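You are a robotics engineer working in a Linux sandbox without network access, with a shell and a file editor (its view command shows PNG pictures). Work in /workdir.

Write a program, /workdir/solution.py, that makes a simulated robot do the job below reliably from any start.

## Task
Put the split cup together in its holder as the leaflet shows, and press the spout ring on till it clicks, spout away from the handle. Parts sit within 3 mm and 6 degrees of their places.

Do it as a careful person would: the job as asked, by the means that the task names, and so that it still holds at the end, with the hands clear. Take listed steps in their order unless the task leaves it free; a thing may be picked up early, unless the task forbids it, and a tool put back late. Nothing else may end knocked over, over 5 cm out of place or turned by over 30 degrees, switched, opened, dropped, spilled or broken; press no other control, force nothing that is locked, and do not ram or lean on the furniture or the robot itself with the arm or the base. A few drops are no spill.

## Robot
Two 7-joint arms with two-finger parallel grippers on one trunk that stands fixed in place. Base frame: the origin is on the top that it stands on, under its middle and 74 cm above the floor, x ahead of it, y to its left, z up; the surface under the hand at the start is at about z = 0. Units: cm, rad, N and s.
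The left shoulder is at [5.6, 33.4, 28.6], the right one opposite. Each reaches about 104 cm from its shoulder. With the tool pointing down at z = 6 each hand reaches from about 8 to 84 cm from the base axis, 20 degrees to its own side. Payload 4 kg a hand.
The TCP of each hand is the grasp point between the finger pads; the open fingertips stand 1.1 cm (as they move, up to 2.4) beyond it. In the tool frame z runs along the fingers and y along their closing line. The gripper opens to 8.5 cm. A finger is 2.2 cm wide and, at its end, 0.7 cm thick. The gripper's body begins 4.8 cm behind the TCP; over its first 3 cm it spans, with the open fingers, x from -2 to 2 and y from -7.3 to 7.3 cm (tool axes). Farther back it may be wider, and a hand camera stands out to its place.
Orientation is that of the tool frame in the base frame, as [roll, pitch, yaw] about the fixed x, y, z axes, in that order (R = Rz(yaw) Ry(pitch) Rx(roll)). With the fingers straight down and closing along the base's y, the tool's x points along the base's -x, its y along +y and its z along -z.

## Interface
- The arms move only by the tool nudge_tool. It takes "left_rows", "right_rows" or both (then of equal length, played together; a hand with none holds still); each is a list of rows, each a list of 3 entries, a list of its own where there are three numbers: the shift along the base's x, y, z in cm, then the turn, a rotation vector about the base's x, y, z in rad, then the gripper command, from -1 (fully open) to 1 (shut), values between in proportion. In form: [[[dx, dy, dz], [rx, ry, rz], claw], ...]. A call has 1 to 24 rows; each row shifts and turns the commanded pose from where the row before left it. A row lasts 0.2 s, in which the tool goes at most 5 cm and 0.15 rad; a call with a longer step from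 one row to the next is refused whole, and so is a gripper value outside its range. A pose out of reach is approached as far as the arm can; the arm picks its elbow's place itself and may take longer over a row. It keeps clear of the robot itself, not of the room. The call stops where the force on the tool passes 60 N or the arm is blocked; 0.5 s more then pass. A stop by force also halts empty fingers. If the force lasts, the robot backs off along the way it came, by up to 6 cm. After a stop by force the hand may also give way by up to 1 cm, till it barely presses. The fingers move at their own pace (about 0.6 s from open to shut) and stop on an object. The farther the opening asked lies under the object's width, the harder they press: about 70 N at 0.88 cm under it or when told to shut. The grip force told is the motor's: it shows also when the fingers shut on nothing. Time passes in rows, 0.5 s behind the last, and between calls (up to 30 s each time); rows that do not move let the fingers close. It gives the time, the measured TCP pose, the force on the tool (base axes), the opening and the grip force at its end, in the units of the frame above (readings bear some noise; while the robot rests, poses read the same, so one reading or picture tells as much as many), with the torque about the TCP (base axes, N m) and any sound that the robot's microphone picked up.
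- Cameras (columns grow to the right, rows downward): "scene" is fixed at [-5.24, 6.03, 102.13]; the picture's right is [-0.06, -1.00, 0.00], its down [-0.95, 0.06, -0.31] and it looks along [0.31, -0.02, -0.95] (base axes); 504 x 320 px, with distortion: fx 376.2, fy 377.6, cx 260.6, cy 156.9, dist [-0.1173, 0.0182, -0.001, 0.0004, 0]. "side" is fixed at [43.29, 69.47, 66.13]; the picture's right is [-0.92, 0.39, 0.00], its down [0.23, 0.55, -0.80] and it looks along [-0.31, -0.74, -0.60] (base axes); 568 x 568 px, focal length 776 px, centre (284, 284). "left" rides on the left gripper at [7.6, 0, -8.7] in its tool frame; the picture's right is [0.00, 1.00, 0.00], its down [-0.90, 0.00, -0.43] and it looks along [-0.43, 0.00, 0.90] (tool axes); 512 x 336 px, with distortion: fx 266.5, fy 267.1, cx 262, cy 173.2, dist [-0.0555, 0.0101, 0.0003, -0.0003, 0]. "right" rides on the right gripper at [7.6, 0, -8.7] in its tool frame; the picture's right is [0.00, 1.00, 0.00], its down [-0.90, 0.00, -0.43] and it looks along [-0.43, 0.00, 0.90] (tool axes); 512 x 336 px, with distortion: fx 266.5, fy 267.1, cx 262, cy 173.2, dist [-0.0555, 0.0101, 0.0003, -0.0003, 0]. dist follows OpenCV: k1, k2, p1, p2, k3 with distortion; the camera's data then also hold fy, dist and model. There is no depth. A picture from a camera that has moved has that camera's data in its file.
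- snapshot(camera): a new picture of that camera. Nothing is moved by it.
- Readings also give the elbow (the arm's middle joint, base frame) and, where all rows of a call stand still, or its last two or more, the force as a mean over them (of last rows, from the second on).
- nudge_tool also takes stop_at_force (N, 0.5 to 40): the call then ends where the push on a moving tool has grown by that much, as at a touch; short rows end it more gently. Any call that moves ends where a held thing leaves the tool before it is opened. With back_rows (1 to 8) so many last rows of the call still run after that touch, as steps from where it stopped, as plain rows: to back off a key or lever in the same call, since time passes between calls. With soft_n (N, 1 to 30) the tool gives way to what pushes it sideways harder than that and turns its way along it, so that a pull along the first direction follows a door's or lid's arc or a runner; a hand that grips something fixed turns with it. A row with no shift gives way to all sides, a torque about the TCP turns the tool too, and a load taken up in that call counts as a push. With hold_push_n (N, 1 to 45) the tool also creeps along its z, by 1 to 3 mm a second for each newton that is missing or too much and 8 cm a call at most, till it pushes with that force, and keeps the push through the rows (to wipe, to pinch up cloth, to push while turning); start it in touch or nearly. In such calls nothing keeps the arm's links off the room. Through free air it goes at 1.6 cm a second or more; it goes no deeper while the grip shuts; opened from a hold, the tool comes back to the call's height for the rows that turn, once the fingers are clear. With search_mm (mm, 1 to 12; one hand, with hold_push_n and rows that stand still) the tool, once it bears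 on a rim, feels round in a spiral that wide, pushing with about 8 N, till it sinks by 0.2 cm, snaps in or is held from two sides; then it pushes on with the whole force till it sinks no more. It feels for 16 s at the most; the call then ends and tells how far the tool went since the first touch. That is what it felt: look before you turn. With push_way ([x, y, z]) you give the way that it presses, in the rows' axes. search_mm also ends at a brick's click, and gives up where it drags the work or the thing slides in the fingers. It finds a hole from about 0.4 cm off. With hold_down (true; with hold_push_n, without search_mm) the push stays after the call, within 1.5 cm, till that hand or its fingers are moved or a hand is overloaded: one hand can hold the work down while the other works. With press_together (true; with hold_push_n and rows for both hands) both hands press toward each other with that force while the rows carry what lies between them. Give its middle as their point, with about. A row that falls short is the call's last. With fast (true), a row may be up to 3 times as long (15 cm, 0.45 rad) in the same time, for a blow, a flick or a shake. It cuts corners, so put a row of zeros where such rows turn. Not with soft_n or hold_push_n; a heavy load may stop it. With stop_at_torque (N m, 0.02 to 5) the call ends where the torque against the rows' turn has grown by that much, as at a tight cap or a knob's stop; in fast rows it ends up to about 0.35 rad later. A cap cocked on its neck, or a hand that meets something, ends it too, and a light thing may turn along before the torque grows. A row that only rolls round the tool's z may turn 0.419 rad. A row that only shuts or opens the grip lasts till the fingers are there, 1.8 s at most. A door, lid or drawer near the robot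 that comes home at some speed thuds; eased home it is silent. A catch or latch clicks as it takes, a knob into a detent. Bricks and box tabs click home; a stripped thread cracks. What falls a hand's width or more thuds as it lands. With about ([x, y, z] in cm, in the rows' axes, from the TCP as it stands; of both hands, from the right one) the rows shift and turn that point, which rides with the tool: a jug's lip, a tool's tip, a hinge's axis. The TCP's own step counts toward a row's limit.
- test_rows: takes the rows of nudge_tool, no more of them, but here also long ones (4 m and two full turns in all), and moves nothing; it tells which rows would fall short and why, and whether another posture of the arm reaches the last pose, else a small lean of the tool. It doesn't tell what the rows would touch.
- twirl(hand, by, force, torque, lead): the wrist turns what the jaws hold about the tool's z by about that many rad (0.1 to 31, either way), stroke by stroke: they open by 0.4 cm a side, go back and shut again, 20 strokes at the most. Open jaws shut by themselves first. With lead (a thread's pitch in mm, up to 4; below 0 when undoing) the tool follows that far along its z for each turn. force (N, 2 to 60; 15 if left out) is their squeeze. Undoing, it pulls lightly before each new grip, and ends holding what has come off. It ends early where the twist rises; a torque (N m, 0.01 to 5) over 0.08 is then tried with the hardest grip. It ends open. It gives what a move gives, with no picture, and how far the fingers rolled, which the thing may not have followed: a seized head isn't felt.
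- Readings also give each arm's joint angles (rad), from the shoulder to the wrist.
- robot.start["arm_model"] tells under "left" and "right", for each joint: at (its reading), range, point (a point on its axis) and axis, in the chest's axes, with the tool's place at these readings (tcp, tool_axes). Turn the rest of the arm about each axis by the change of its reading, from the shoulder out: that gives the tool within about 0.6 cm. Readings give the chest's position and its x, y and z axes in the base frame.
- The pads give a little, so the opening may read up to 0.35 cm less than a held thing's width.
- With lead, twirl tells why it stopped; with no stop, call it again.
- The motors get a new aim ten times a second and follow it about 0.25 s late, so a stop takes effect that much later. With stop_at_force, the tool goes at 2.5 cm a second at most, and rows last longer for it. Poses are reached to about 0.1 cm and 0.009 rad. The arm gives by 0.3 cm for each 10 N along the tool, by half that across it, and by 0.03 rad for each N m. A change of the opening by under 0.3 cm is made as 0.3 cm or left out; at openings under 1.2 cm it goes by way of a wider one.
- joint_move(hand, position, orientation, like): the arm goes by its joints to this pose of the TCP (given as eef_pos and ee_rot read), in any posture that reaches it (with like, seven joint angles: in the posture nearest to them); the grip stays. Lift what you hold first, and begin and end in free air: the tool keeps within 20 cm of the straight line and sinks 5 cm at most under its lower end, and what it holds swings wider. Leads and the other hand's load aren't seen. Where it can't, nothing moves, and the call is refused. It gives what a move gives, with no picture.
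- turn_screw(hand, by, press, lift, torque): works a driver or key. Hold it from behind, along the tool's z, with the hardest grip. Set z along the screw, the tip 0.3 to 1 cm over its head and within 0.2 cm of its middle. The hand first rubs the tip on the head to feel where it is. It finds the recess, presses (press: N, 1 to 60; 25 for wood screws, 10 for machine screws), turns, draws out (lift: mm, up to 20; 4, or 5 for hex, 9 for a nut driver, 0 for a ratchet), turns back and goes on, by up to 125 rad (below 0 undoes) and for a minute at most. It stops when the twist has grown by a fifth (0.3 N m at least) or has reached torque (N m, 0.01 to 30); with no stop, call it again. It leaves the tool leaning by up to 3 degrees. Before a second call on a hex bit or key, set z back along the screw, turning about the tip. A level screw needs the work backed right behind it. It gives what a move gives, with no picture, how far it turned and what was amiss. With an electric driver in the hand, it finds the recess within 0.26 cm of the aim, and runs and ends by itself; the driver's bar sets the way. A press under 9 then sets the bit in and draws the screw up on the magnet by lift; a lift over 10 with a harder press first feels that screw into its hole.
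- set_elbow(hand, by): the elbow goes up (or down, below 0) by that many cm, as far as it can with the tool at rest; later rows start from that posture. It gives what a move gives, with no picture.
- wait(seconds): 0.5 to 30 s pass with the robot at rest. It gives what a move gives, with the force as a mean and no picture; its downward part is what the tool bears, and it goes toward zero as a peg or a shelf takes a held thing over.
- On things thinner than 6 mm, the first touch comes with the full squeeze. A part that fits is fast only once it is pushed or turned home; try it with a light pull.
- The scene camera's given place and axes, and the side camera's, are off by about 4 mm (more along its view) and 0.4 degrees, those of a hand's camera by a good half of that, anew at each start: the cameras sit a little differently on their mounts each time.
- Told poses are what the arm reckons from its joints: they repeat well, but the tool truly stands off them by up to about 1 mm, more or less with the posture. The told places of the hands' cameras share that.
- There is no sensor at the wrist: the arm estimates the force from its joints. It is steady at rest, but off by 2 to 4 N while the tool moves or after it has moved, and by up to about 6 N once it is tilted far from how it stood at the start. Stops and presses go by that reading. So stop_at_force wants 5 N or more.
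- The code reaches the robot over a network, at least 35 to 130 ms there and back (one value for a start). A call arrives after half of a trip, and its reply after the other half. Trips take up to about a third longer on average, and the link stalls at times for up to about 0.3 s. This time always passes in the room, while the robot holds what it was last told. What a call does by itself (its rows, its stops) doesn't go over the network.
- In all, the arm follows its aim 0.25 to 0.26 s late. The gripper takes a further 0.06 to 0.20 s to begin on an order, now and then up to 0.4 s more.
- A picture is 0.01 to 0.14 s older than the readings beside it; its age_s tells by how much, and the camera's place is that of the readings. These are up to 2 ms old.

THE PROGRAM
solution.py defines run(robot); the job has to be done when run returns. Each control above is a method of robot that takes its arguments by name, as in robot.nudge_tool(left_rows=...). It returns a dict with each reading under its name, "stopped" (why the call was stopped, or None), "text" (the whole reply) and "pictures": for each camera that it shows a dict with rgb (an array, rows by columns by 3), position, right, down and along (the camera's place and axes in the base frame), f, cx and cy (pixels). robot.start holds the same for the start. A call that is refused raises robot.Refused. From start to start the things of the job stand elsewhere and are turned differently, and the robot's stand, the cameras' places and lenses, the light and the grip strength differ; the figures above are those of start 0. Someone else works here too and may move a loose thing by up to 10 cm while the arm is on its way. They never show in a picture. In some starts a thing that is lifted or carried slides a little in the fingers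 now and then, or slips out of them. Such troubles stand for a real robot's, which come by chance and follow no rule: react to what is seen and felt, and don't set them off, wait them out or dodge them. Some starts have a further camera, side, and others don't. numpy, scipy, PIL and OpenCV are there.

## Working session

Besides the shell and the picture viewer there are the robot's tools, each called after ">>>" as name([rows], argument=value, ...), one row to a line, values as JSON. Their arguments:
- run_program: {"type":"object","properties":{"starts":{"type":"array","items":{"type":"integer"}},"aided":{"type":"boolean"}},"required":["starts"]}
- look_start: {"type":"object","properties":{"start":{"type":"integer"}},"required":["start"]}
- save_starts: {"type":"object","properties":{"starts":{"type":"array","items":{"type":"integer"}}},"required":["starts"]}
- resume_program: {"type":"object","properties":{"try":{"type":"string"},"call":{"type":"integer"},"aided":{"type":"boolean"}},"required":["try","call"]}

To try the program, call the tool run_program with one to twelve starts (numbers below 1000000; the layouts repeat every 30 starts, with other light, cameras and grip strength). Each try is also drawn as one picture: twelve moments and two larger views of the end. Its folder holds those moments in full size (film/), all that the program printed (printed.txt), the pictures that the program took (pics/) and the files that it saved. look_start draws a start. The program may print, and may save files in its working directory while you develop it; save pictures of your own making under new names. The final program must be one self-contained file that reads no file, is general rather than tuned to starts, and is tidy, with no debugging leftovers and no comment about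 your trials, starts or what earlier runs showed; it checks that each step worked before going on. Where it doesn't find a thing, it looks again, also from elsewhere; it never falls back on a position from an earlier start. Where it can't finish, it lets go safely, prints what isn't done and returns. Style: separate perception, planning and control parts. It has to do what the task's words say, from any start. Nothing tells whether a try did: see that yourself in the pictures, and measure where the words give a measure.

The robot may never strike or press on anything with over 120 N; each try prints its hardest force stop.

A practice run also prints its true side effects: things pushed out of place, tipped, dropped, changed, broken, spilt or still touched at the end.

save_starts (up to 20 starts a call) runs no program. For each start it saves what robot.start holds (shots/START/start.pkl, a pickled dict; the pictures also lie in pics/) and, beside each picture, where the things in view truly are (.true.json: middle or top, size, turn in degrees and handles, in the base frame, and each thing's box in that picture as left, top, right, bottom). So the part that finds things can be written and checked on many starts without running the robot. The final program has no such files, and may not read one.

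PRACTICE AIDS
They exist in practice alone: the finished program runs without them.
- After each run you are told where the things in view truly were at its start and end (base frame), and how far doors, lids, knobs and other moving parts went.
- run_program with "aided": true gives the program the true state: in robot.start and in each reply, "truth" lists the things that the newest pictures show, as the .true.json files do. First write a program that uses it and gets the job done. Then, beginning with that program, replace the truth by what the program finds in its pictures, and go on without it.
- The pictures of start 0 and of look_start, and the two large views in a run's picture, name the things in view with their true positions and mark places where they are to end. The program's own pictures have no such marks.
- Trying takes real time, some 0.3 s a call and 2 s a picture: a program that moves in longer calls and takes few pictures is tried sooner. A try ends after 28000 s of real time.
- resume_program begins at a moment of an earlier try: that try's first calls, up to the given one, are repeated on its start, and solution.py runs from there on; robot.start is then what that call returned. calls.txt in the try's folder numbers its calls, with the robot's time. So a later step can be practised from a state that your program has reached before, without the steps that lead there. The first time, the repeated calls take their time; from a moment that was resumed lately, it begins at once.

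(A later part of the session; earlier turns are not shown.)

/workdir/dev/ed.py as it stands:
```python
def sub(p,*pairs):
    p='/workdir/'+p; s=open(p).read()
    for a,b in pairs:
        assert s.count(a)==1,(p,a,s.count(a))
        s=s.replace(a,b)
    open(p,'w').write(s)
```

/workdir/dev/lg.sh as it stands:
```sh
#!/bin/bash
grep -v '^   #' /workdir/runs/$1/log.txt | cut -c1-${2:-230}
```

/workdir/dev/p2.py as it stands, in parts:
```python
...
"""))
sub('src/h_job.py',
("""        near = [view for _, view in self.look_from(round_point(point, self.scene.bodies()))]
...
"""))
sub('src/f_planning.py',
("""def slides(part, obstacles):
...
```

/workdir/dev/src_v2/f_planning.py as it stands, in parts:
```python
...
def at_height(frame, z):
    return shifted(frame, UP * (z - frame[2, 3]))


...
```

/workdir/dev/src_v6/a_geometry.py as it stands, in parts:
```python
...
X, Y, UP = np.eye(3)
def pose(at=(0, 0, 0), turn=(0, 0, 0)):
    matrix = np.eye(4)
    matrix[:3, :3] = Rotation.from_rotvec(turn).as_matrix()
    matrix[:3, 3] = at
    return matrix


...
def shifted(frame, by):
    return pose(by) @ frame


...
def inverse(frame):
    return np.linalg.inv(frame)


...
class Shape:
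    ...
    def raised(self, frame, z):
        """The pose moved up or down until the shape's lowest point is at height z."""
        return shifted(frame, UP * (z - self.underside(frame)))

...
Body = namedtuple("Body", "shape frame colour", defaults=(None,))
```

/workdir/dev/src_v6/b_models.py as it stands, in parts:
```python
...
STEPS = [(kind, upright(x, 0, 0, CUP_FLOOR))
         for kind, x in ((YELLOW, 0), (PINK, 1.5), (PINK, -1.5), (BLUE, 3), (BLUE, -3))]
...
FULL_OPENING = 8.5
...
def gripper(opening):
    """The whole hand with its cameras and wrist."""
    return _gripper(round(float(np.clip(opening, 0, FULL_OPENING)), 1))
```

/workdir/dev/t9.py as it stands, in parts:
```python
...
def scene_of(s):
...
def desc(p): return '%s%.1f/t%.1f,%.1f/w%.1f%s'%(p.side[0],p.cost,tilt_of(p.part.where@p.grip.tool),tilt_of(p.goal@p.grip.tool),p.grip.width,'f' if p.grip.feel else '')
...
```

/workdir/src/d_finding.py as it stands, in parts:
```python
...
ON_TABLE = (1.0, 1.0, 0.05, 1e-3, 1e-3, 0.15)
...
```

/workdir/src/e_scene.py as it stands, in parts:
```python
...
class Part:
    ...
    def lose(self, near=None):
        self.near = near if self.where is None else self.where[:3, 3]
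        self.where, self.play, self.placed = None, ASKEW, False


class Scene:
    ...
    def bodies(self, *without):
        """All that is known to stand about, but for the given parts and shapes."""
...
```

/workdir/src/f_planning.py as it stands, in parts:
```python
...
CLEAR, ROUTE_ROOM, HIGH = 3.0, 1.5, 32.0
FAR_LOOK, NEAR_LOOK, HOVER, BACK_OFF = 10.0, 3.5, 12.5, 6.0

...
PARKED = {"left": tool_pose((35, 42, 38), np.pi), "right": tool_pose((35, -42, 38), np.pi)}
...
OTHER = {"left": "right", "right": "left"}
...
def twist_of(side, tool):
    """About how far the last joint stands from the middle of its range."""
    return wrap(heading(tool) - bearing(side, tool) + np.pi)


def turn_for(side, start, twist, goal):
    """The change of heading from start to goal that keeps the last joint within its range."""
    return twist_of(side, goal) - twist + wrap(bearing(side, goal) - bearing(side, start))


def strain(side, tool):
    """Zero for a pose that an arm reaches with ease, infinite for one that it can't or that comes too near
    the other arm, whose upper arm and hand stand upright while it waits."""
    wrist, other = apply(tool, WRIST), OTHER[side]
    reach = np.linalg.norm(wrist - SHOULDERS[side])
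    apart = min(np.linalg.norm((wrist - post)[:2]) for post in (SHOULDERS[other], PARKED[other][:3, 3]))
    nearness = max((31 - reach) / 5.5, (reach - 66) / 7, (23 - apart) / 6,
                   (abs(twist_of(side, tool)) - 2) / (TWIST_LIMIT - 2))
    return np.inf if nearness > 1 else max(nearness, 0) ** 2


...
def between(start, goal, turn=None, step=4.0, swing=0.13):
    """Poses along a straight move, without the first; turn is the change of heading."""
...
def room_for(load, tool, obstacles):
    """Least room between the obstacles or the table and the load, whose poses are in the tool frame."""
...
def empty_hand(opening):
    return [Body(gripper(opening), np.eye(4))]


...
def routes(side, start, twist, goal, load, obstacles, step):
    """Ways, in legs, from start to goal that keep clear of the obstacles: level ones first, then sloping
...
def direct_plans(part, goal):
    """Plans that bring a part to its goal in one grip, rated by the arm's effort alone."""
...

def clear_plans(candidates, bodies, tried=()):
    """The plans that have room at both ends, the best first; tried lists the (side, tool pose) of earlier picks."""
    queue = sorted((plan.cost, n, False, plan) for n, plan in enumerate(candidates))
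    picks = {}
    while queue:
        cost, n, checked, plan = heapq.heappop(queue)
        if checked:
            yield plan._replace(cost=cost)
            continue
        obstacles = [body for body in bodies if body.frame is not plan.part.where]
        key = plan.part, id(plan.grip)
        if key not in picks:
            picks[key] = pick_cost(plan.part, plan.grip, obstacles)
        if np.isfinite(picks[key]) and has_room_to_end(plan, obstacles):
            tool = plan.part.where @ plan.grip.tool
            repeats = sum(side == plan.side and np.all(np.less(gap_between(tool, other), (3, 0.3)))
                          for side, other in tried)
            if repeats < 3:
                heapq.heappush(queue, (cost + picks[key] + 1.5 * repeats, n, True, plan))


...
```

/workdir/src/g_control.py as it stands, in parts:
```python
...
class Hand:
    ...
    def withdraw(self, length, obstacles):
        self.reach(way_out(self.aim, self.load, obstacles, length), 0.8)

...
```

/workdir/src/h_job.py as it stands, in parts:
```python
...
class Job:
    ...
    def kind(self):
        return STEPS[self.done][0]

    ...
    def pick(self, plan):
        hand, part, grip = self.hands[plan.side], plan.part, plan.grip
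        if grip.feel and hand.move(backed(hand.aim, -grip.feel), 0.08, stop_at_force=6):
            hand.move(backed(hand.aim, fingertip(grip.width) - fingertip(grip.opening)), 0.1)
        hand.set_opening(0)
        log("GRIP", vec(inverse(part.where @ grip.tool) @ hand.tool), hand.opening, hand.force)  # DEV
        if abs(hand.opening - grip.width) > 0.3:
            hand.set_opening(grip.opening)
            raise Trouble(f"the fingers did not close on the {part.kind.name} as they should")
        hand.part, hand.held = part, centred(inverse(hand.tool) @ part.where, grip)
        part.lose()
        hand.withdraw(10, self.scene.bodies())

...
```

```bash
cd /workdir; cat src/a_geometry.py src/b_models.py; cat dev/hooks.py
```

```text
"""Assemble the split cup: five dividers, the handle, then the spout ring.

Units are cm, rad and N. Poses are 4 x 4 matrices in the base frame, unless named otherwise.
The file has five parts: geometry, perception, planning, control and the job itself.
"""
import heapq
from collections import namedtuple
from contextlib import suppress
from dataclasses import dataclass
from functools import lru_cache
from itertools import islice, product

import cv2
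import numpy as np
from scipy.ndimage import gaussian_filter, map_coordinates
from scipy.spatial import ConvexHull
from scipy.spatial.transform import Rotation

# =====================================================================================
# Geometry
# =====================================================================================

X, Y, UP = np.eye(3)


def pose(at=(0, 0, 0), turn=(0, 0, 0)):
    matrix = np.eye(4)
    matrix[:3, :3] = Rotation.from_rotvec(turn).as_matrix()
    matrix[:3, 3] = at
    return matrix


def upright(x, y, yaw, z=0.0):
    return pose((x, y, z), (0, 0, yaw))


def shifted(frame, by):
    return pose(by) @ frame


def at_height(frame, z):
    return shifted(frame, UP * (z - frame[2, 3]))


def nudged(frame, change):
    """The pose shifted by change[:3] and turned about its own origin by change[3:]."""
    return pose(frame[:3, 3] + change[:3], change[3:]) @ pose(-frame[:3, 3]) @ frame


def apply(frame, points):
    return np.asarray(points, float) @ frame[:3, :3].T + frame[:3, 3]


def inverse(frame):
    return np.linalg.inv(frame)


def wrap(angle):
    return (angle + np.pi) % (2 * np.pi) - np.pi


def unit(vectors):
    return vectors / (np.linalg.norm(vectors, axis=-1, keepdims=True) + 1e-12)


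def turn_between(a, b):
    """Rotation vector, in the outer frame, that takes pose a's axes to pose b's."""
    return Rotation.from_matrix(b[:3, :3] @ a[:3, :3].T).as_rotvec()


def turn_onto(way, onto):
    """The shortest rotation vector that takes one direction to another."""
    axis = np.cross(way, onto)
    return np.arctan2(np.linalg.norm(axis), np.dot(way, onto)) * unit(axis + 1e-9 * Y)


def gap_between(a, b):
    """Distance and angle between two poses."""
    return np.linalg.norm(a[:3, 3] - b[:3, 3]), np.linalg.norm(turn_between(a, b))


def box(xs, ys, zs, bevel=0.0):
    """Corners of a box, with all edges bevelled if asked."""
    corners = np.array([(x, y, z) for x in xs for y in ys for z in zs], float)
    if not bevel:
        return corners
    inward = np.sign(corners.mean(0) - corners) * bevel
    return np.vstack([corners + inward * (1 - axis) for axis in np.eye(3)])


def revolve(profile, angles):
    """Corners of the solid swept by (radius, z) points over the angles."""
    return np.array([(r * np.cos(a), r * np.sin(a), z) for r, z in profile for a in angles])


def cylinder(radius, zs, sides=24):
    return revolve([(radius, z) for z in zs], np.arange(sides) * 2 * np.pi / sides)


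class Shape:
    """A union of convex solids, with sample points along its edges."""

    def __init__(self, solids, spacing=0.25):
        self.solids, self.corners = solids, np.vstack(solids)
        self.low, self.high = self.corners.min(0), self.corners.max(0)
        self.middle = (self.low + self.high) / 2
        self.radius = np.linalg.norm(self.corners - self.middle, axis=1).max()
        faces, samples = [], []
        for solid in solids:
            hull = ConvexHull(solid)
            faces.append(np.unique(hull.equations.round(6), axis=0))
            samples += self._edge_samples(hull, spacing)
        self.planes = np.tile([0.0, 0.0, 0.0, -1e3], (len(faces), max(map(len, faces)), 1))
        for padded, planes in zip(self.planes, faces):
            padded[:len(planes)] = planes
        samples = np.array(samples)
        beside = samples[:, 0] + 0.01 * unit(samples[:, 2] + samples[:, 3])
        samples = samples[self.distance(beside) > 1e-3]
        self.points, self.tangents, self.normals_a, self.normals_b = samples.transpose(1, 0, 2)
        self.feelers = np.vstack([self.points, np.unique(self.corners.round(1), axis=0)])

    @staticmethod
    def _edge_samples(hull, spacing):
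        samples = []
        for i, neighbours in enumerate(hull.neighbors):
            for k, j in enumerate(neighbours):
                first, second = hull.equations[i, :3], hull.equations[j, :3]
                if j < i or first @ second > 0.9999:
                    continue
                a, b = hull.points[np.delete(hull.simplices[i], k)]
                count = int(np.linalg.norm(b - a) / spacing + 0.3)
                samples += [(a + (b - a) * (n + 0.5) / count, unit(b - a), first, second)
                            for n in range(count)]
        return samples

    def distance(self, points):
        """Signed distance of points from the shape; too small rather than too large."""
        heights = self.planes[..., :3] @ np.transpose(points) + self.planes[..., 3:]
        return heights.max(1).min(0)

    def nearest(self, points, limit):
        """The least distance of the points from the shape, up to the limit."""
        near = points[np.all((points > self.low - limit) & (points < self.high + limit), 1)]
        return min(limit, self.distance(near).min()) if len(near) else limit

    def first_hit(self, eye, points, margin=0.0):
        """Where rays from the eye through the points enter the shape (1 is at the point)."""
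        rays, hits = points - eye, np.full(len(points), np.inf)
        miss = np.linalg.norm(np.cross(unit(rays), self.middle - eye), axis=1)
        near = np.flatnonzero(miss < self.radius + 2 * margin + 0.01)
        start = (self.planes[..., :3] @ eye + self.planes[..., 3] - margin)[..., None]
        for some in np.array_split(near, len(near) // 1000 + 1):
            slope = self.planes[..., :3] @ rays[some].T
            slope[np.abs(slope) < 1e-9] = 1e-9
            crossing = -start / slope
            enter = np.where(slope < 0, crossing, 0).max(1)
            leave = np.where(slope > 0, crossing, np.inf).min(1)
            hits[some] = np.where(enter < leave, enter, np.inf).min(0)
        return hits

    def underside(self, frame):
        """Height of the shape's lowest point at this pose."""
        return (self.corners @ frame[2, :3]).min() + frame[2, 3]

    def raised(self, frame, z):
        """The pose moved up or down until the shape's lowest point is at height z."""
        return shifted(frame, UP * (z - self.underside(frame)))

    def resting(self, down):
        """The pose of the shape lying at the origin with this direction of it downward."""
        frame = pose(turn=turn_onto(unit(np.array(down, float)), -UP)) @ pose(-self.middle)
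        return self.raised(frame, 0)

    def outline(self, eye, pixel_angle):
        """Points of the silhouette seen from the eye, and the way out of the shape at each."""
        sight = eye - self.points
        on = (np.sum(sight * self.normals_a, 1) > 0) != (np.sum(sight * self.normals_b, 1) > 0)
        points, sight = self.points[on], sight[on]
        out = unit(np.cross(sight, self.tangents[on]))
        out *= np.sign(np.sum(out * (self.normals_a + self.normals_b)[on], 1))[:, None]
        pixel = out * np.linalg.norm(sight, axis=1)[:, None] * pixel_angle
        free = np.abs(np.sum(unit(sight) * self.tangents[on], 1)) < 0.97
        for pixels in (0.15, 2.5):
            free[free] = np.isinf(self.first_hit(eye, (points + pixels * pixel)[free]))
        return points[free], self.tangents[on][free], out[free]


# A shape at a place.
Body = namedtuple("Body", "shape frame colour", defaults=(None,))


# --- The parts. Each one's origin is at the middle of its underside, z up. ------------

HOLDER_HALF, HOLDER_TOP = 7.2, 2.0
CUP_RADIUS, CUP_FLOOR, CUP_RIM = 5.0, 1.0, 8.6
RIM_MIDDLE, RAIL_FOOT, RAIL_TOP = 4.82, 2.8, 7.6
RING_RESTS, RING_HOME = 8.0, 7.8
DIVIDER_BODY, DIVIDER_TOP, TAB_WIDTH = 7.5, 9.5, 2.4
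DIVIDER_WIDTHS = {"yellow": 9.3, "pink": 8.7, "blue": 6.9}
HANDLE_TOP = 4.8
RING_SKIRT, RING_DECK, RING_TOP, COLLAR = 0.76, 1.0, 2.39, (4.32, 4.63)


def divider_shape(width):
    """Flat across x; the tab stands on the middle of the upper edge."""
    sides, half = (-0.15, 0.15), TAB_WIDTH / 2
    tab = [(half, DIVIDER_BODY), (half, DIVIDER_TOP - 0.4), (half - 0.4, DIVIDER_TOP)]
    return Shape([box(sides, (-width / 2, width / 2), (0, DIVIDER_BODY)),
                  np.array([(x, s * y, z) for x in sides for s in (-1, 1) for y, z in tab])], 0.2)


def handle_shape():
    """The T-slot opens toward -y; the loop stands out toward +y."""
    tall = (0, HANDLE_TOP)
    solids = [box((-1.1, 1.1), (-1.5, -1.1), tall),
              box((-0.68, 0.68), (-1.3, 2.0), (0, 0.8), 0.1),
              box((-0.68, 0.68), (-1.3, 2.0), (HANDLE_TOP - 0.8, HANDLE_TOP), 0.1),
              box((-0.7, 0.7), (1.08, 2.19), tall, 0.14)]
    for side in (-1, 1):
        solids += [box((side * 0.76, side * 1.1), (-2.19, -1.4), tall),
                   box((side * 0.35, side * 1.1), (-2.19, -1.92), tall)]
    return Shape(solids, 0.12)


def ring_shape():
    """A skirt, a deck and a collar; the spout points toward -y through a gap in the collar."""
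    angles = np.linspace(-np.pi / 2, 1.5 * np.pi, 49)
    solids = []
    for n in range(48):
        sector = angles[n:n + 2]
        solids.append(revolve([(5.1, 0), (5.36, 0), (5.36, RING_DECK), (5.1, RING_DECK)], sector))
        solids.append(revolve([(r, z) for r in (COLLAR[0], 5.15) for z in (RING_SKIRT, RING_DECK)], sector))
        if 3 <= n < 45:
            solids.append(revolve([(r, z) for r in COLLAR for z in (RING_SKIRT, RING_TOP)], sector))
    wall = [(1.62, -4.0, 1.0), (1.87, -4.25, 1.0), (1.62, -4.0, RING_TOP), (1.87, -4.25, RING_TOP),
            (0.75, -7.0, 2.0), (1.0, -7.0, 2.0), (0.75, -7.0, RING_TOP), (1.0, -7.0, RING_TOP)]
    floor = [(1.7, -4.14, 0.9), (1.7, -4.14, 1.15), (0.9, -7.0, 2.0), (0.9, -7.0, 2.1)]
    mirror = np.array([-1, 1, 1])
    return Shape(solids + [np.array(wall), wall * mirror, np.vstack([floor, floor * mirror])], 0.3)


@dataclass(eq=False)
class Kind:
    """A sort of part. Its underside meets the cup at the height entry; below guided it is in its guide.

    twins are the turns that leave it looking the same, downs the directions in which it can rest.
    """
    name: str
    shape: Shape
    colour: str
    entry: float
    guided: float
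    twins: list
    downs: list

    def apart(self, a, b):
        """How far the part at pose a is from covering itself at pose b."""
        corners = self.shape.corners
        return min(np.linalg.norm(apply(a @ twin, corners) - apply(b, corners), axis=1).max()
                   for twin in self.twins)


YELLOW, PINK, BLUE = DIVIDERS = [
    Kind(f"{colour} divider", divider_shape(width), colour, CUP_RIM, 7.55, [pose(), pose(turn=np.pi * UP)], [X, -X])
    for colour, width in DIVIDER_WIDTHS.items()]
HANDLE = Kind("handle", handle_shape(), "teal", RAIL_TOP, 7.0, [pose(), pose(HANDLE_TOP * UP, np.pi * Y)],
              [-UP, UP, -Y, 0.13 * Y + X, 0.13 * Y - X])
RING = Kind("spout ring", ring_shape(), "teal", CUP_RIM, 8.2, [pose()], [-UP])

# The leaflet's steps: each part with its pose in the cup, whose rail faces -y.
STEPS = [(kind, upright(x, 0, 0, CUP_FLOOR))
         for kind, x in ((YELLOW, 0), (PINK, 1.5), (PINK, -1.5), (BLUE, 3), (BLUE, -3))]
STEPS += [(HANDLE, upright(0, -7.3, np.pi, RAIL_FOOT)), (RING, upright(0, 0, np.pi, RING_RESTS))]

HOLDER = Shape([box((-HOLDER_HALF, HOLDER_HALF), (-HOLDER_HALF, HOLDER_HALF), (0, HOLDER_TOP))], 0.3)
CUP_WALL = Shape([revolve([(r, z) for r in (4.65, CUP_RADIUS) for z in (HOLDER_TOP, CUP_RIM)], (a, a + np.pi / 12))
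                  for a in np.arange(24) * np.pi / 12], 0.7)
CUP = Shape(CUP_WALL.solids + [box((-1.1, 1.1), (-6.2, -4.7), (1.0, RAIL_FOOT)),
                               box((-0.7, 0.7), (-5.7, -4.7), (RAIL_FOOT, RAIL_TOP))], 0.7)
RACK_HALF, RACK_TOP, RACK_FLOOR = (8.2, 5.4), 2.6, 0.6
RACK = Shape([box((-RACK_HALF[0], RACK_HALF[0]), (-RACK_HALF[1], RACK_HALF[1]), (0, RACK_TOP))], 0.3)
RACK_SLOTS = 3.2 * np.arange(-2, 3)

# The leaflet's origin is the middle of its foot; the sheet leans back toward +x.
LEAFLET_SLOPE = np.array([np.cos(1.1), 0, np.sin(1.1)])
LEAFLET = Shape([np.array([(x, y, z) for y in (-21, 21)
                           for x, z in ((0, 0), (13.6, 26.7), (19.5, 0))], float)], 1.0)

# The arms keep before the leaflet's back and within SIDE_LIMIT to either side, as if walls stood there.
# A wall's origin is on its face.
SIDE_LIMIT = 65.0
WALL = Shape([box((0, 5), (-100, 100), (0, 100))], 50.0)
SIDES = [Body(WALL, upright(0, side * SIDE_LIMIT, side * np.pi / 2)) for side in (-1, 1)]
MAST = Shape([cylinder(4.8, (0, 9), 16), box((-12, 7.4), (-2.55, 2.55), (9, 11)),
              np.vstack([box((-3, 1), (-2, 2), (11,)), box((-16, -12), (-2, 2), (60,))])], 1.0)
SHOULDERS = {"left": np.array([6.0, 33.2, 28.6]), "right": np.array([6.0, -33.2, 28.6])}
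ARM_BASE = Shape([cylinder(5.0, (0, 33), 12)], 1.5)
ROBOT = [Body(MAST, np.eye(4))] + [Body(ARM_BASE, pose(at * (1, 1, 0))) for at in SHOULDERS.values()]


# --- The gripper, in the tool frame. ---------------------------------------------------

FULL_OPENING = 8.5


def fingertip(opening):
    """How far the fingertips stand beyond the TCP; they swing out on their links as they shut."""
    return np.sqrt(5.7 ** 2 - (opening / 2 - 0.5) ** 2) - 3.2


def finger_solids(opening):
    tip, half = fingertip(opening), opening / 2
    elbow = 5.9 + 0.17 * opening
    solids = []
    for side in (-1, 1):
        solids += [box((-1.1, 1.1), (side * half, side * (half + 0.7)), (tip - 3.8, tip)),
                   box((-0.8, 0.8), (side * half, side * (half + 1.3)), (tip - 3.8, tip - 0.6))]
        links = [(half, tip - 3.8), (half + 1.4, tip - 3.8), (half + 3.1, tip - 4.6),
                 (elbow, tip - 9.2), (0.6, -8.0)]
        solids.append(np.array([(x, side * y, z) for x in (-1.9, 1.9) for y, z in links]))
    return solids


@lru_cache(maxsize=None)
def _gripper(opening):
    return Shape(finger_solids(opening) + [
        box((-2, 2), (-4.3, 4.3), (-10, -4.8)), cylinder(4.0, (-26, -9.5), 8), cylinder(6.0, (-36, -26), 8),
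        box((3, 10), (-1.8, 1.8), (-12.5, -7.8)), box((3, 8.3), (-4.5, 4.5), (-18.5, -12.5)),
        box((-5.4, -3), (-1.8, 1.8), (-12.5, -8.2))], 0.6)


def gripper(opening):
    """The whole hand with its cameras and wrist."""
    return _gripper(round(float(np.clip(opening, 0, FULL_OPENING)), 1))


# ---- development hooks ----
import pickle as _pk, time as _tm
np.set_printoptions(precision=3, suppress=True, linewidth=200)
_F = []
def log(*a):
    if not _F: _F.append(open("log.txt", "w"))
    _F[0].write(" ".join(str(x) for x in a) + "\n"); _F[0].flush()
_call = Link.call
_N = [0]; _P = [0]
def _logged(self, name, **kw):
    r = _call(self, name, **kw)
    _N[0] += 1
    if name == "nudge_tool":
        side = "left" if "left_rows" in kw else "right"
        rows = kw[side + "_rows"]
        opts = {k: v for k, v in kw.items() if not k.endswith("_rows")}
        extra = [l for l in r["text"].splitlines() if not l.startswith(("left_", "right_", "chest", "time_s", "truth", "stops so far")) and "joints allow" not in l]
        log(f"   #{_N[0]} t{r['time_s']} {side} n{len(rows)} d{np.sum([x[0] for x in rows],0).round(2)} g{rows[-1][2]:.2f} {opts or ''} -> {r[side+'_eef_pos']} {r[side+'_ee_rot']} F{r[side+'_force']} T{r[side+'_torque']} w{r[side+'_width']} q{np.round(r[side+'_joint angles'],1).tolist()} e{np.round(r[side+'_elbow']).astype(int).tolist()}", extra or "")
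    elif name in ("joint_move", "set_elbow"):
        side = kw["hand"]
        log(f"   #{_N[0]} t{r['time_s']} {side} {'JOINTMOVE' if name == 'joint_move' else 'SETELBOW'} -> {r[side+'_eef_pos']} {r[side+'_ee_rot']} q{np.round(r[side+'_joint angles'],1).tolist()} e{np.round(r[side+'_elbow']).astype(int).tolist()}", [l for l in r["text"].splitlines() if not l.startswith(("left_", "right_", "chest", "time_s", "truth"))])
    elif name == "test_rows":
        if "fall short" in r["text"]: log(f"   #{_N[0]} test", r["text"][:200])
    else:
        _P[0] += name == "snapshot"
        log(f"   #{_N[0]} {name} {kw} pic {_P[0]}")
    return r
Link.call = _logged
def vec(T): return np.concatenate([T[:3, 3], np.degrees(Rotation.from_matrix(T[:3, :3]).as_rotvec())]).round(2)
```

```bash
cd /workdir; cat dev/t7.py | head -40; cat dev/rp.py; bash dev/lg.sh 033_start186 200 | sed -n 1,60p | grep -v -E '^(AIM|OFF|ENTRY|DOWN|LOOKS|SPOUT)'
```

```text
from p0 import *
def vec(T): return np.concatenate([T[:3, 3], np.degrees(Rotation.from_matrix(T[:3, :3]).as_rotvec())]).round(2)
def tr(s):
    out={'div':[]}
    for t in TR.truth(s):
        c=t['centre']; a=np.radians(t['yaw']); n=t['name']
        if 'leaflet' in n: out['leaflet']=upright(c[0],c[1],a+np.pi/2)@pose((-9.65,0,0))
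        elif 'split' in n: out['cup']=upright(c[0],c[1]+0.6,0)
        elif 'rack' in n: out['rack']=upright(c[0],c[1],a+np.pi/2)
        elif 'handle' in n: out['handle']=upright(c[0],c[1],a)
        elif 'ring' in n: out['ring']=upright(c[0],c[1],a)@pose((0,0.8,0))
        else: out['div'].append(({'wide':'yellow','medium':'pink','narrow':'blue'}[n.split()[0]],upright(c[0],c[1],a,0.6)))
    return out
def err(a,b,sym=1):
    if a is None or b is None: return '  NONE '
    d=inverse(b)@a; return '%.1f/%.0f'%(np.linalg.norm(d[:2,3]),np.degrees(wrap(sym*yaw_of(d))/sym))
def survey_views(s):
    d=[d for d in glob.glob(f'../runs/0*_start{s}') if d.split('/')[-1][:3] in ('008','009','010')][0]
    return [lv(f) for f in sorted(glob.glob(d+'/pics/*.png')) if '000_' not in f and 'scene' not in f]
if __name__=='__main__':
  for s in map(int,sys.argv[1:]):
    T=tr(s); views=survey_views(s); t=time.time(); ts=[]
    leaf=find_leaflet(views); ts.append(time.time()-t)
    others=[(MAST,np.eye(4))]+([(LEAFLET,leaf)] if leaf is not None else [])
    cup=find_cup(views,others); ts.append(time.time()-t)
    others+=[(CUP,cup),(HOLDER,cup)]
    rack=find_rack(views,others); ts.append(time.time()-t)
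    dv={c:find_racked(views,rack,c) for c in DIVIDERS}; ts.append(time.time()-t)
    ring=find_resting(views,RING,'teal',turned(np.eye(4)),8,others); ts.append(time.time()-t)
    handle=find_resting(views,HANDLE,'teal',turned(np.eye(4)),2,others); ts.append(time.time()-t)
    print(s,'leaf',err(leaf,T['leaflet']),'cup',err(cup,T['cup']),'rack',err(rack,T.get('rack'),2),'ring',err(ring[0][1],T['ring']),[round(float(m),2) for m,_ in ring],'handle',err(handle[0][1],T['handle']),[round(float(m),2) for m,_ in handle],
      ' '.join(c[0]+':'+','.join('%.2f'%m for m,_ in v[:3])+'(%.1f)'%max(min(np.linalg.norm(f[:2,3]-p[:2,3]) for cc,p in T['div'] if cc==c) for _,f in v[:1+(c!='yellow')]) for c,v in dv.items()),np.diff([0]+ts).round(1),flush=True)
# replay helper: views of a dev run
from p0 import *
import re, json, glob, os
from PIL import Image
def views_of(run):
    d=f'/workdir/runs/{run}'; files=sorted((f for f in glob.glob(d+'/pics/*.png') if not os.path.basename(f).startswith('000')),key=lambda f:int(os.path.basename(f).split('_')[0]))
    tool={}; w={'left':8.5,'right':8.5}; mount={}; out=[]; k=0; cup=None
    for l in open(d+'/log.txt'):
        m=re.search(r'(left|right) .*-> \[([^\]]*)\] \[([^\]]*)\]',l)
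        if m:
            tool[m[1]]=pose(eval(m[2]),Rotation.from_euler('xyz',eval(m[3])).as_rotvec())
            x=re.search(r' w([0-9.]+) ',l)
            if x: w[m[1]]=float(x[1])
        m=re.match(r'CAL (\w+) \[([^\]]*)\] \[([^\]]*)\]',l)
        if m:
            c,v=(np.array(m[i].split(),float) for i in (2,3)); mount[m[1]]=pose(v[:3],np.radians(v[3:])); cup=pose(c[:3],np.radians(c[3:]))
        m=re.search(r"snapshot \{'camera': '(\w+)'\} pic (\d+)",l)
        if m and k<len(files):
            s=m[1]; out.append((int(m[2]),s,files[k],tool.get(s),w.get(s),mount.get(s,np.eye(4)))); k+=1
    def get(n):
        _,s,f,t,o,mt=out[n-1]; p=json.load(open(f[:-3]+'json')); p['rgb']=np.array(Image.open(f).convert('RGB')); assert s in f,(s,f)
        return View(p,t,o).correct(mt)
    return get,cup
CAL left [24.99  5.16 -0.02  0.   -0.   -0.02] [ 0.19 -0.05  0.08  0.16 -0.07 -0.08]
CAL right [24.95  4.99 -0.02  0.   -0.    0.06] [ 0.16  0.1   0.32 -0.06  0.16  0.07]
SCENE [('yellow divider', array([26.71, 29.58,  3.58])), ('pink divider', array([29.91, 29.74,  3.28])), ('pink divider', array([23.49, 29.46,  4.19])), ('blue divider', array([17.14, 28.98,  4.08])),
PLAN left 0.19 yellow divider [26.71 29.58  0.56  0.04 -0.1   3.58] grip 2.4 4.2 0.0 tilt 0.2 0.2 to [25.   5.   5.7]
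FOLLOW yellow divider [0.77] [26.83 29.53  0.54 -0.13  0.59  3.8 ] was [26.71 29.58  0.56  0.04 -0.1   3.58]
FOLLOW yellow divider [0.83] [26.66 29.57  0.5  -0.07  1.35  3.77] was [26.83 29.53  0.54 -0.13  0.59  3.8 ]
WILLDROP 10
GRIP [ 0.01  0.01 -0.02  0.03 -0.2   0.16] 2.4 [-1.1 -0.2 -1. ]
TROUBLE DROPPED
SCENE [('yellow divider', array([  26.7 ,   29.64, -176.38])), ('pink divider', array([  29.92,   29.68, -176.52])), ('pink divider', array([  23.48,   29.41, -176.37])), ('blue divider', array([  17.
PLAN left 1.69 yellow divider [  26.7    29.64    0.59    0.13   -0.13 -176.38] grip 2.4 4.2 0.0 tilt 0.2 0.2 to [25.   5.   5.7]
FOLLOW yellow divider [0.79] [  26.74   29.65    0.57   -0.73   -0.1  -176.18] was [  26.7    29.64    0.59    0.13   -0.13 -176.38]
FOLLOW yellow divider [0.81] [  26.66   29.65    0.53   -2.3     0.02 -176.21] was [  26.74   29.65    0.57   -0.73   -0.1  -176.18]
GRIP [ 0.05  0.04 -0.02  0.21  0.23  0.29] 2.4 [-0.9  0.1 -0.6]
PLACED yellow divider 0.77
PLAN left 0.4 pink divider [  29.92   29.68    0.59    0.06    0.11 -176.52] grip 2.4 4.2 0.0 tilt 0.0 0.0 to [26.5  5.   5.7]
FOLLOW pink divider [0.98] [  29.93   29.84    0.57   -0.83    0.06 -176.41] was [  29.92   29.68    0.59    0.06    0.11 -176.52]
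FOLLOW pink divider [0.84] [  29.85   29.79    0.54   -2.08   -0.03 -176.3 ] was [  29.93   29.84    0.57   -0.83    0.06 -176.41]
GRIP [ 0.03  0.02 -0.04  0.07 -0.02 -0.03] 2.4 [-1.5 -1.3  1.6]
PLACED pink divider 0.9
PLAN left 0.61 pink divider [  23.48   29.41    0.59    0.     -0.06 -176.37] grip 2.4 4.2 0.0 tilt 0.2 0.2 to [23.5  5.   5.7]
FOLLOW pink divider [0.87] [  23.49   29.41    0.56   -1.82   -0.07 -176.3 ] was [  23.48   29.41    0.59    0.     -0.06 -176.37]
FOLLOW pink divider [0.87] [  23.41   29.38    0.52   -2.87   -0.07 -176.2 ] was [  23.49   29.41    0.56   -1.82   -0.07 -176.3 ]
WILLDROP 10
GRIP [0.07 0.01 0.01 0.33 0.26 0.11] 2.4 [ 0.2 -1.  -0.2]
TROUBLE DROPPED
TRACES pink divider [[25.9, 27.0, 2.0]] [24.13 29.4  30.69]
FALLEN pink divider [318, 318]
FOUND pink divider 0.84 [22.01 26.39  2.62 -6.7  89.75  5.18] askew
SCENE [('yellow divider', array([24.95,  4.99,  0.06])), ('pink divider', array([26.45,  4.99,  0.06])), ('pink divider', array([22.01, 26.39,  5.18])), ('blue divider', array([20.25, 29.24,  3.19])),
PLAN left 7.17 pink divider [22.01 26.39  2.62 -6.7  89.75  5.18] grip 7.5 8.5 0.9 tilt 0.38 0.4 to [44.  40.   0.2]
FOLLOW pink divider [0.73] [22.02 26.52  2.71 -7.33 89.93  5.26] was [22.01 26.39  2.62 -6.7  89.75  5.18]
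FOLLOW pink divider [0.95] [21.9  26.65  2.51 -5.69 89.95  6.79] was [22.02 26.52  2.71 -7.33 89.93  5.26]
GRIP [ 0.01 -0.12  0.12  0.23  0.25 -0.08] 7.28 [-2.3 -1.1  1.5]
FALLEN pink divider [150, 150]
FOUND pink divider 0.73 [  46.99   43.82    0.14  100.06   42.66 -100.06] flat
PLAN right 4.44 pink divider [  46.99   43.82    0.14  100.06   42.66 -100.06] grip 2.4 4.2 1.2 tilt 0.8 0.77 to [23.5  5.   5.7]
FOLLOW pink divider [0.74] [  46.92   43.61    0.11  100.08   42.64 -100.07] was [  46.99   43.82    0.14  100.06   42.66 -100.06]
```

```bash
cd /workdir; cp -r src dev/src_v7; cat > /tmp/e.py <<'EOF'
from ed import sub
sub('src/f_planning.py',
('''def clear_plans(candidates, bodies, tried=()):''',
'''def has_way_on(plan, obstacles):
    """Whether a route leads from where a part is lifted to over its goal."""
    shape, grip = plan.part.kind.shape, plan.grip
    lifted, over = shifted(plan.part.where @ grip.tool, LIFT * UP), shape.raised(plan.goal, HOVER) @ grip.tool
    load = empty_hand(grip.width) + [Body(shape, inverse(grip.tool))]
    return not grip.width or any(routes(plan.side, lifted, twist_of(plan.side, lifted), over, load, obstacles, 3.0))


def clear_plans(candidates, bodies, tried=()):'''),
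('''            if repeats < 3:
                heapq''','''            if repeats < 3:
                heapq'''),
('''        if checked:
            yield plan._replace(cost=cost)
            continue
        obstacles = [body for body in bodies if body.frame is not plan.part.where]
''','''        obstacles = [body for body in bodies if body.frame is not plan.part.where]
        if checked:
            yield plan._replace(cost=cost)
            continue
'''),
('FAR_LOOK, NEAR_LOOK, HOVER, BACK_OFF = 10.0, 3.5, 12.5, 6.0','FAR_LOOK, NEAR_LOOK, LIFT, HOVER, BACK_OFF = 10.0, 3.5, 10.0, 12.5, 6.0'))
EOF
PYTHONPATH=dev python3 /tmp/e.py; cat dev/p0.py | head -20
cat > dev/t25.py <<'EOF'
from t9 import *
sc=scene_of(6)
ps=sc.parts
ps[0].where=sc.cup@STEPS[0][1]; ps[1].where=sc.cup@STEPS[1][1]
p=ps[2]; p.where=pose((46.99,43.82,0.14),np.radians([100.06,42.66,-100.06])); p.play=ON_TABLE
goal=sc.cup@STEPS[2][1]
for plan in islice(clear_plans(direct_plans(p,goal),sc.bodies()),12):
    t=time.time(); ok=has_way_on(plan,sc.bodies(p)); print(desc(plan),ok,round(time.time()-t,1))
    if not ok:
        grip=plan.grip; shape=p.kind.shape
        lifted, over = shifted(plan.part.where @ grip.tool, LIFT * UP), shape.raised(plan.goal, HOVER) @ grip.tool
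        load = empty_hand(grip.width) + [Body(shape, inverse(grip.tool))]
        turn=turn_for(plan.side,lifted,twist_of(plan.side,lifted),over)
        obs=sc.bodies(p)+[Body(gripper(FULL_OPENING), PARKED[OTHER[plan.side]])]
        for h in (12,21.6,30,40):
            path=between(at_height(lifted,h),at_height(over,max(h,21.6)),turn)
            r=np.array([[room_for(load,t,[o]) for o in obs] for t in path]); print('  ',h,round(turn,2),r.min(0).round(1))
EOF
cd dev; python3 t25.py
```

```text
import sys, glob, time; sys.path.insert(0,'/workdir/dev')
for f in sorted(glob.glob('/workdir/src/[a-f]_*.py')): exec(compile(open(f).read(),f,'exec'))
import vis, truth_ as TR
def log(*a): print(*a)
def vec(T): return np.concatenate([T[:3, 3], np.degrees(Rotation.from_matrix(T[:3, :3]).as_rotvec())]).round(2)
np.set_printoptions(precision=3,suppress=True,linewidth=170)
CAMERA_AT=np.array([7.6,0,-8.7]); CAMERA_PITCH=0.445
def yaw_of(f): return np.arctan2(f[1,0],f[0,0])
CAM=pose(CAMERA_AT); CAM[:3,:3]=np.array([[0,1,0],[-np.cos(CAMERA_PITCH),0,-np.sin(CAMERA_PITCH)],[-np.sin(CAMERA_PITCH),0,np.cos(CAMERA_PITCH)]]).T
def lv(path,opening=8.5,mount=None):
    p=vis.load(path)
    if 'scene' in path or 'side' in path: return View(p)
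    v=View(p,View(p).told@inverse(CAM),opening)
    return v if mount is None else v.correct(mount)
def draw(fit,k=3,views=None,crop=True,gain=1):
    out={}
    for m,pl in zip(fit.matches,fit.places):
        v=m.view
        if id(v) not in out: out[id(v)]=[cv2.resize(np.clip(v.image*gain,0,255).astype(np.uint8),None,fx=k,fy=k,interpolation=cv2.INTER_CUBIC),[]]
        im=out[id(v)][0]; e=m.errors(*pl)
r4.4/t0.8,0.8/w2.4f False 0.3
   12 -0.81 [3.  3.  3.  3.  3.  3.  3.  0.6 3.  3.  0.2 0.6 3.  3.  3.  3.  3. ]
   21.6 -0.81 [3.  3.  3.  3.  3.  3.  3.  2.  3.  3.  0.7 0.7 3.  3.  3.  3.  0.2]
   30 -0.81 [ 3.   3.   3.   3.   3.   3.   3.   3.   3.   3.   3.   3.   3.   3.   3.   3.  -1.4]
   40 -0.81 [ 3.   3.   3.   3.   3.   3.   3.   3.   3.   3.   3.   3.   3.   3.   3.   3.  -1.7]
r4.5/t0.9,0.7/w2.4f False 0.2
   12 -0.81 [3.  3.  3.  3.  3.  3.  3.  0.4 3.  3.  0.1 0.6 3.  3.  3.  3.  3. ]
   21.6 -0.81 [3.  3.  3.  3.  3.  3.  3.  1.8 3.  3.  0.4 0.6 3.  3.  3.  3.  1.2]
   30 -0.81 [ 3.   3.   3.   3.   3.   3.   3.   3.   3.   3.   3.   3.   3.   3.   3.   3.  -0.6]
   40 -0.81 [ 3.   3.   3.   3.   3.   3.   3.   3.   3.   3.   3.   3.   3.   3.   3.   3.  -1.8]
```

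```bash
cd /workdir; cd dev; cp ../src/f_planning.py /tmp/f_new.py; cp src_v7/f_planning.py ../src/f_planning.py; (time python3 t9.py $(seq 0 29)) > /tmp/t9_old.txt 2>&1; cp /tmp/f_new.py ../src/f_planning.py; cd ..; cat > /tmp/e.py <<'EOF'
from ed import sub
sub('src/f_planning.py',
('''        if checked:
            yield plan._replace(cost=cost)
            continue
''','''        if checked:
            if has_way_on(plan, obstacles):
                yield plan._replace(cost=cost)
            continue
'''),
('''    other arm, whose upper arm and hand stand upright while it waits."""''' if False else '''    """Zero for a pose that an arm reaches with ease, infinite for one that it can't or that comes too near
    the other arm, whose upper arm and hand stand upright while it waits."""''',
'''    """Zero for a pose that an arm reaches with ease, infinite for one that it can't or that comes too near
    the mast or the other arm, whose upper arm and hand stand upright while it waits."""'''),
('''(23 - apart) / 6,
''','''(23 - apart) / 6, (17 - np.linalg.norm(wrist[:2])) / 6,
'''))
sub('src/h_job.py',('''        part.lose()
        hand.withdraw(10, self.scene.bodies())''','''        part.lose()
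        hand.withdraw(LIFT, self.scene.bodies())'''),('''                    hand.withdraw(10, self.scene.bodies())''','''                    hand.withdraw(LIFT, self.scene.bodies())'''))
EOF
PYTHONPATH=dev python3 /tmp/e.py; cd dev; (time python3 t9.py $(seq 0 29)) > /tmp/t9_new.txt 2>&1; diff <(sed 's/ [0-9.]*$//' /tmp/t9_old.txt) <(sed 's/ [0-9.]*$//' /tmp/t9_new.txt)
```

```text
3c3
< 2 r0.2/t0.2,0.2/w2.4 r0.2/t0.2,0.2/w2.4 r0.7/t0.2,0.2/w2.4 r0.7/t0.4,0.4/w2.4 r1.1/t0.4,0.4/w2.4 Sr2.4/t0.4,0.4/w4.4[ 36 -30   2]>r0.0/t0.0,0.0/w1.4 l0.4/t0.0,0.0/w0.4
---
> 2 r0.2/t0.2,0.2/w2.4 r0.3/t0.2,0.2/w2.4 r0.7/t0.2,0.2/w2.4 r0.7/t0.4,0.4/w2.4 r1.1/t0.4,0.4/w2.4 Sr2.4/t0.4,0.4/w4.4[ 36 -30   2]>r0.0/t0.0,0.0/w1.4 l0.4/t0.0,0.0/w0.4
5c5
< 4 r0.1/t0.0,0.0/w2.4 l0.0/t0.0,0.0/w2.4 r0.1/t0.0,0.0/w2.4 r0.2/t0.2,0.2/w2.4 r0.2/t0.2,0.2/w2.4 r2.6/t0.2,0.2/w1.4 r0.2/t0.0,0.0/w0.4
---
> 4 r0.1/t0.0,0.0/w2.4 l0.0/t0.0,0.0/w2.4 r0.1/t0.0,0.0/w2.4 r0.2/t0.2,0.2/w2.4 r0.2/t0.2,0.2/w2.4 r2.7/t0.2,0.2/w1.4 r0.2/t0.0,0.0/w0.4
9,10c9,10
< 8 r0.0/t0.0,0.0/w2.4 r0.0/t0.0,0.0/w2.4 r0.2/t0.2,0.2/w2.4 r0.2/t0.2,0.2/w2.4 r0.2/t0.2,0.2/w2.4 l0.0/t0.0,0.0/w1.4 l0.4/t0.2,0.2/w0.4
< 9 l0.3/t0.2,0.2/w2.4 l0.6/t0.0,0.0/w2.4 l0.6/t0.4,0.4/w2.4 l0.9/t0.4,0.4/w2.4 l1.5/t0.6,0.6/w2.4 l0.0/t0.0,0.0/w1.4 l0.4/t0.2,0.2/w0.4
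---
> 8 r0.0/t0.0,0.0/w2.4 r0.0/t0.0,0.0/w2.4 r0.2/t0.2,0.2/w2.4 r0.2/t0.2,0.2/w2.4 r0.2/t0.2,0.2/w2.4 l0.0/t0.0,0.0/w1.4 l0.9/t0.2,0.2/w0.4
> 9 l0.3/t0.2,0.2/w2.4 l0.6/t0.0,0.0/w2.4 l0.6/t0.4,0.4/w2.4 l0.9/t0.4,0.4/w2.4 l1.5/t0.6,0.6/w2.4 l0.0/t0.0,0.0/w1.4 l0.5/t0.2,0.2/w0.4
14c14
< 13 l0.2/t0.2,0.2/w2.4 r0.2/t0.2,0.2/w2.4 l0.3/t0.2,0.2/w2.4 l0.6/t0.4,0.4/w2.4 r0.8/t0.4,0.4/w2.4 Sr0.0/t0.0,0.0/w4.4[ 52 -30   2]>r0.0/t0.0,0.0/w1.4 l0.2/t0.0,0.0/w0.4
---
> 13 l0.2/t0.2,0.2/w2.4 r0.2/t0.2,0.2/w2.4 l0.3/t0.2,0.2/w2.4 l0.6/t0.4,0.4/w2.4 r0.8/t0.4,0.4/w2.4 Sr0.2/t0.2,0.2/w4.4[ 52 -30   2]>r0.0/t0.0,0.0/w1.4 l0.2/t0.0,0.0/w0.4
20c20
< 19 l0.0/t0.0,0.0/w2.4 l0.0/t0.0,0.0/w2.4 l0.0/t0.0,0.0/w2.4 l0.2/t0.2,0.2/w2.4 l0.0/t0.0,0.0/w2.4 r0.0/t0.0,0.0/w1.4 r0.2/t0.0,0.0/w0.4
---
> 19 l0.0/t0.0,0.0/w2.4 l0.0/t0.0,0.0/w2.4 l0.0/t0.0,0.0/w2.4 l0.2/t0.2,0.2/w2.4 l0.0/t0.0,0.0/w2.4 r0.2/t0.2,0.2/w1.4 r0.2/t0.0,0.0/w0.4
27c27
< 26 r0.2/t0.2,0.2/w2.4 r0.1/t0.0,0.0/w2.4 r0.2/t0.2,0.2/w2.4 r0.5/t0.2,0.2/w2.4 r0.6/t0.4,0.4/w2.4 l0.0/t0.0,0.0/w1.4 r0.4/t0.0,0.0/w0.4
---
> 26 r0.2/t0.2,0.2/w2.4 r0.1/t0.0,0.0/w2.4 r0.2/t0.2,0.2/w2.4 r0.5/t0.2,0.2/w2.4 r0.6/t0.4,0.4/w2.4 l0.0/t0.0,0.0/w1.4 r0.5/t0.0,0.0/w0.4
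29c29
< 28 r0.0/t0.0,0.0/w2.4 r0.0/t0.0,0.0/w2.4 r0.1/t0.0,0.0/w2.4 r0.2/t0.2,0.2/w2.4 r0.2/t0.2,0.2/w2.4 l0.6/t0.4,0.4/w1.4 r0.4/t0.2,0.2/w0.4
---
> 28 r0.0/t0.0,0.0/w2.4 r0.0/t0.0,0.0/w2.4 r0.1/t0.0,0.0/w2.4 r0.2/t0.2,0.2/w2.4 r0.2/t0.2,0.2/w2.4 l1.1/t0.2,0.2/w1.4 r0.4/t0.2,0.2/w0.4
32,34c32,34
< real	0m15.515s
< user	0m15.461s
< sys	0m0.196s
---
> real	0m27.882s
> user	0m27.885s
> sys	0m0.224s
```

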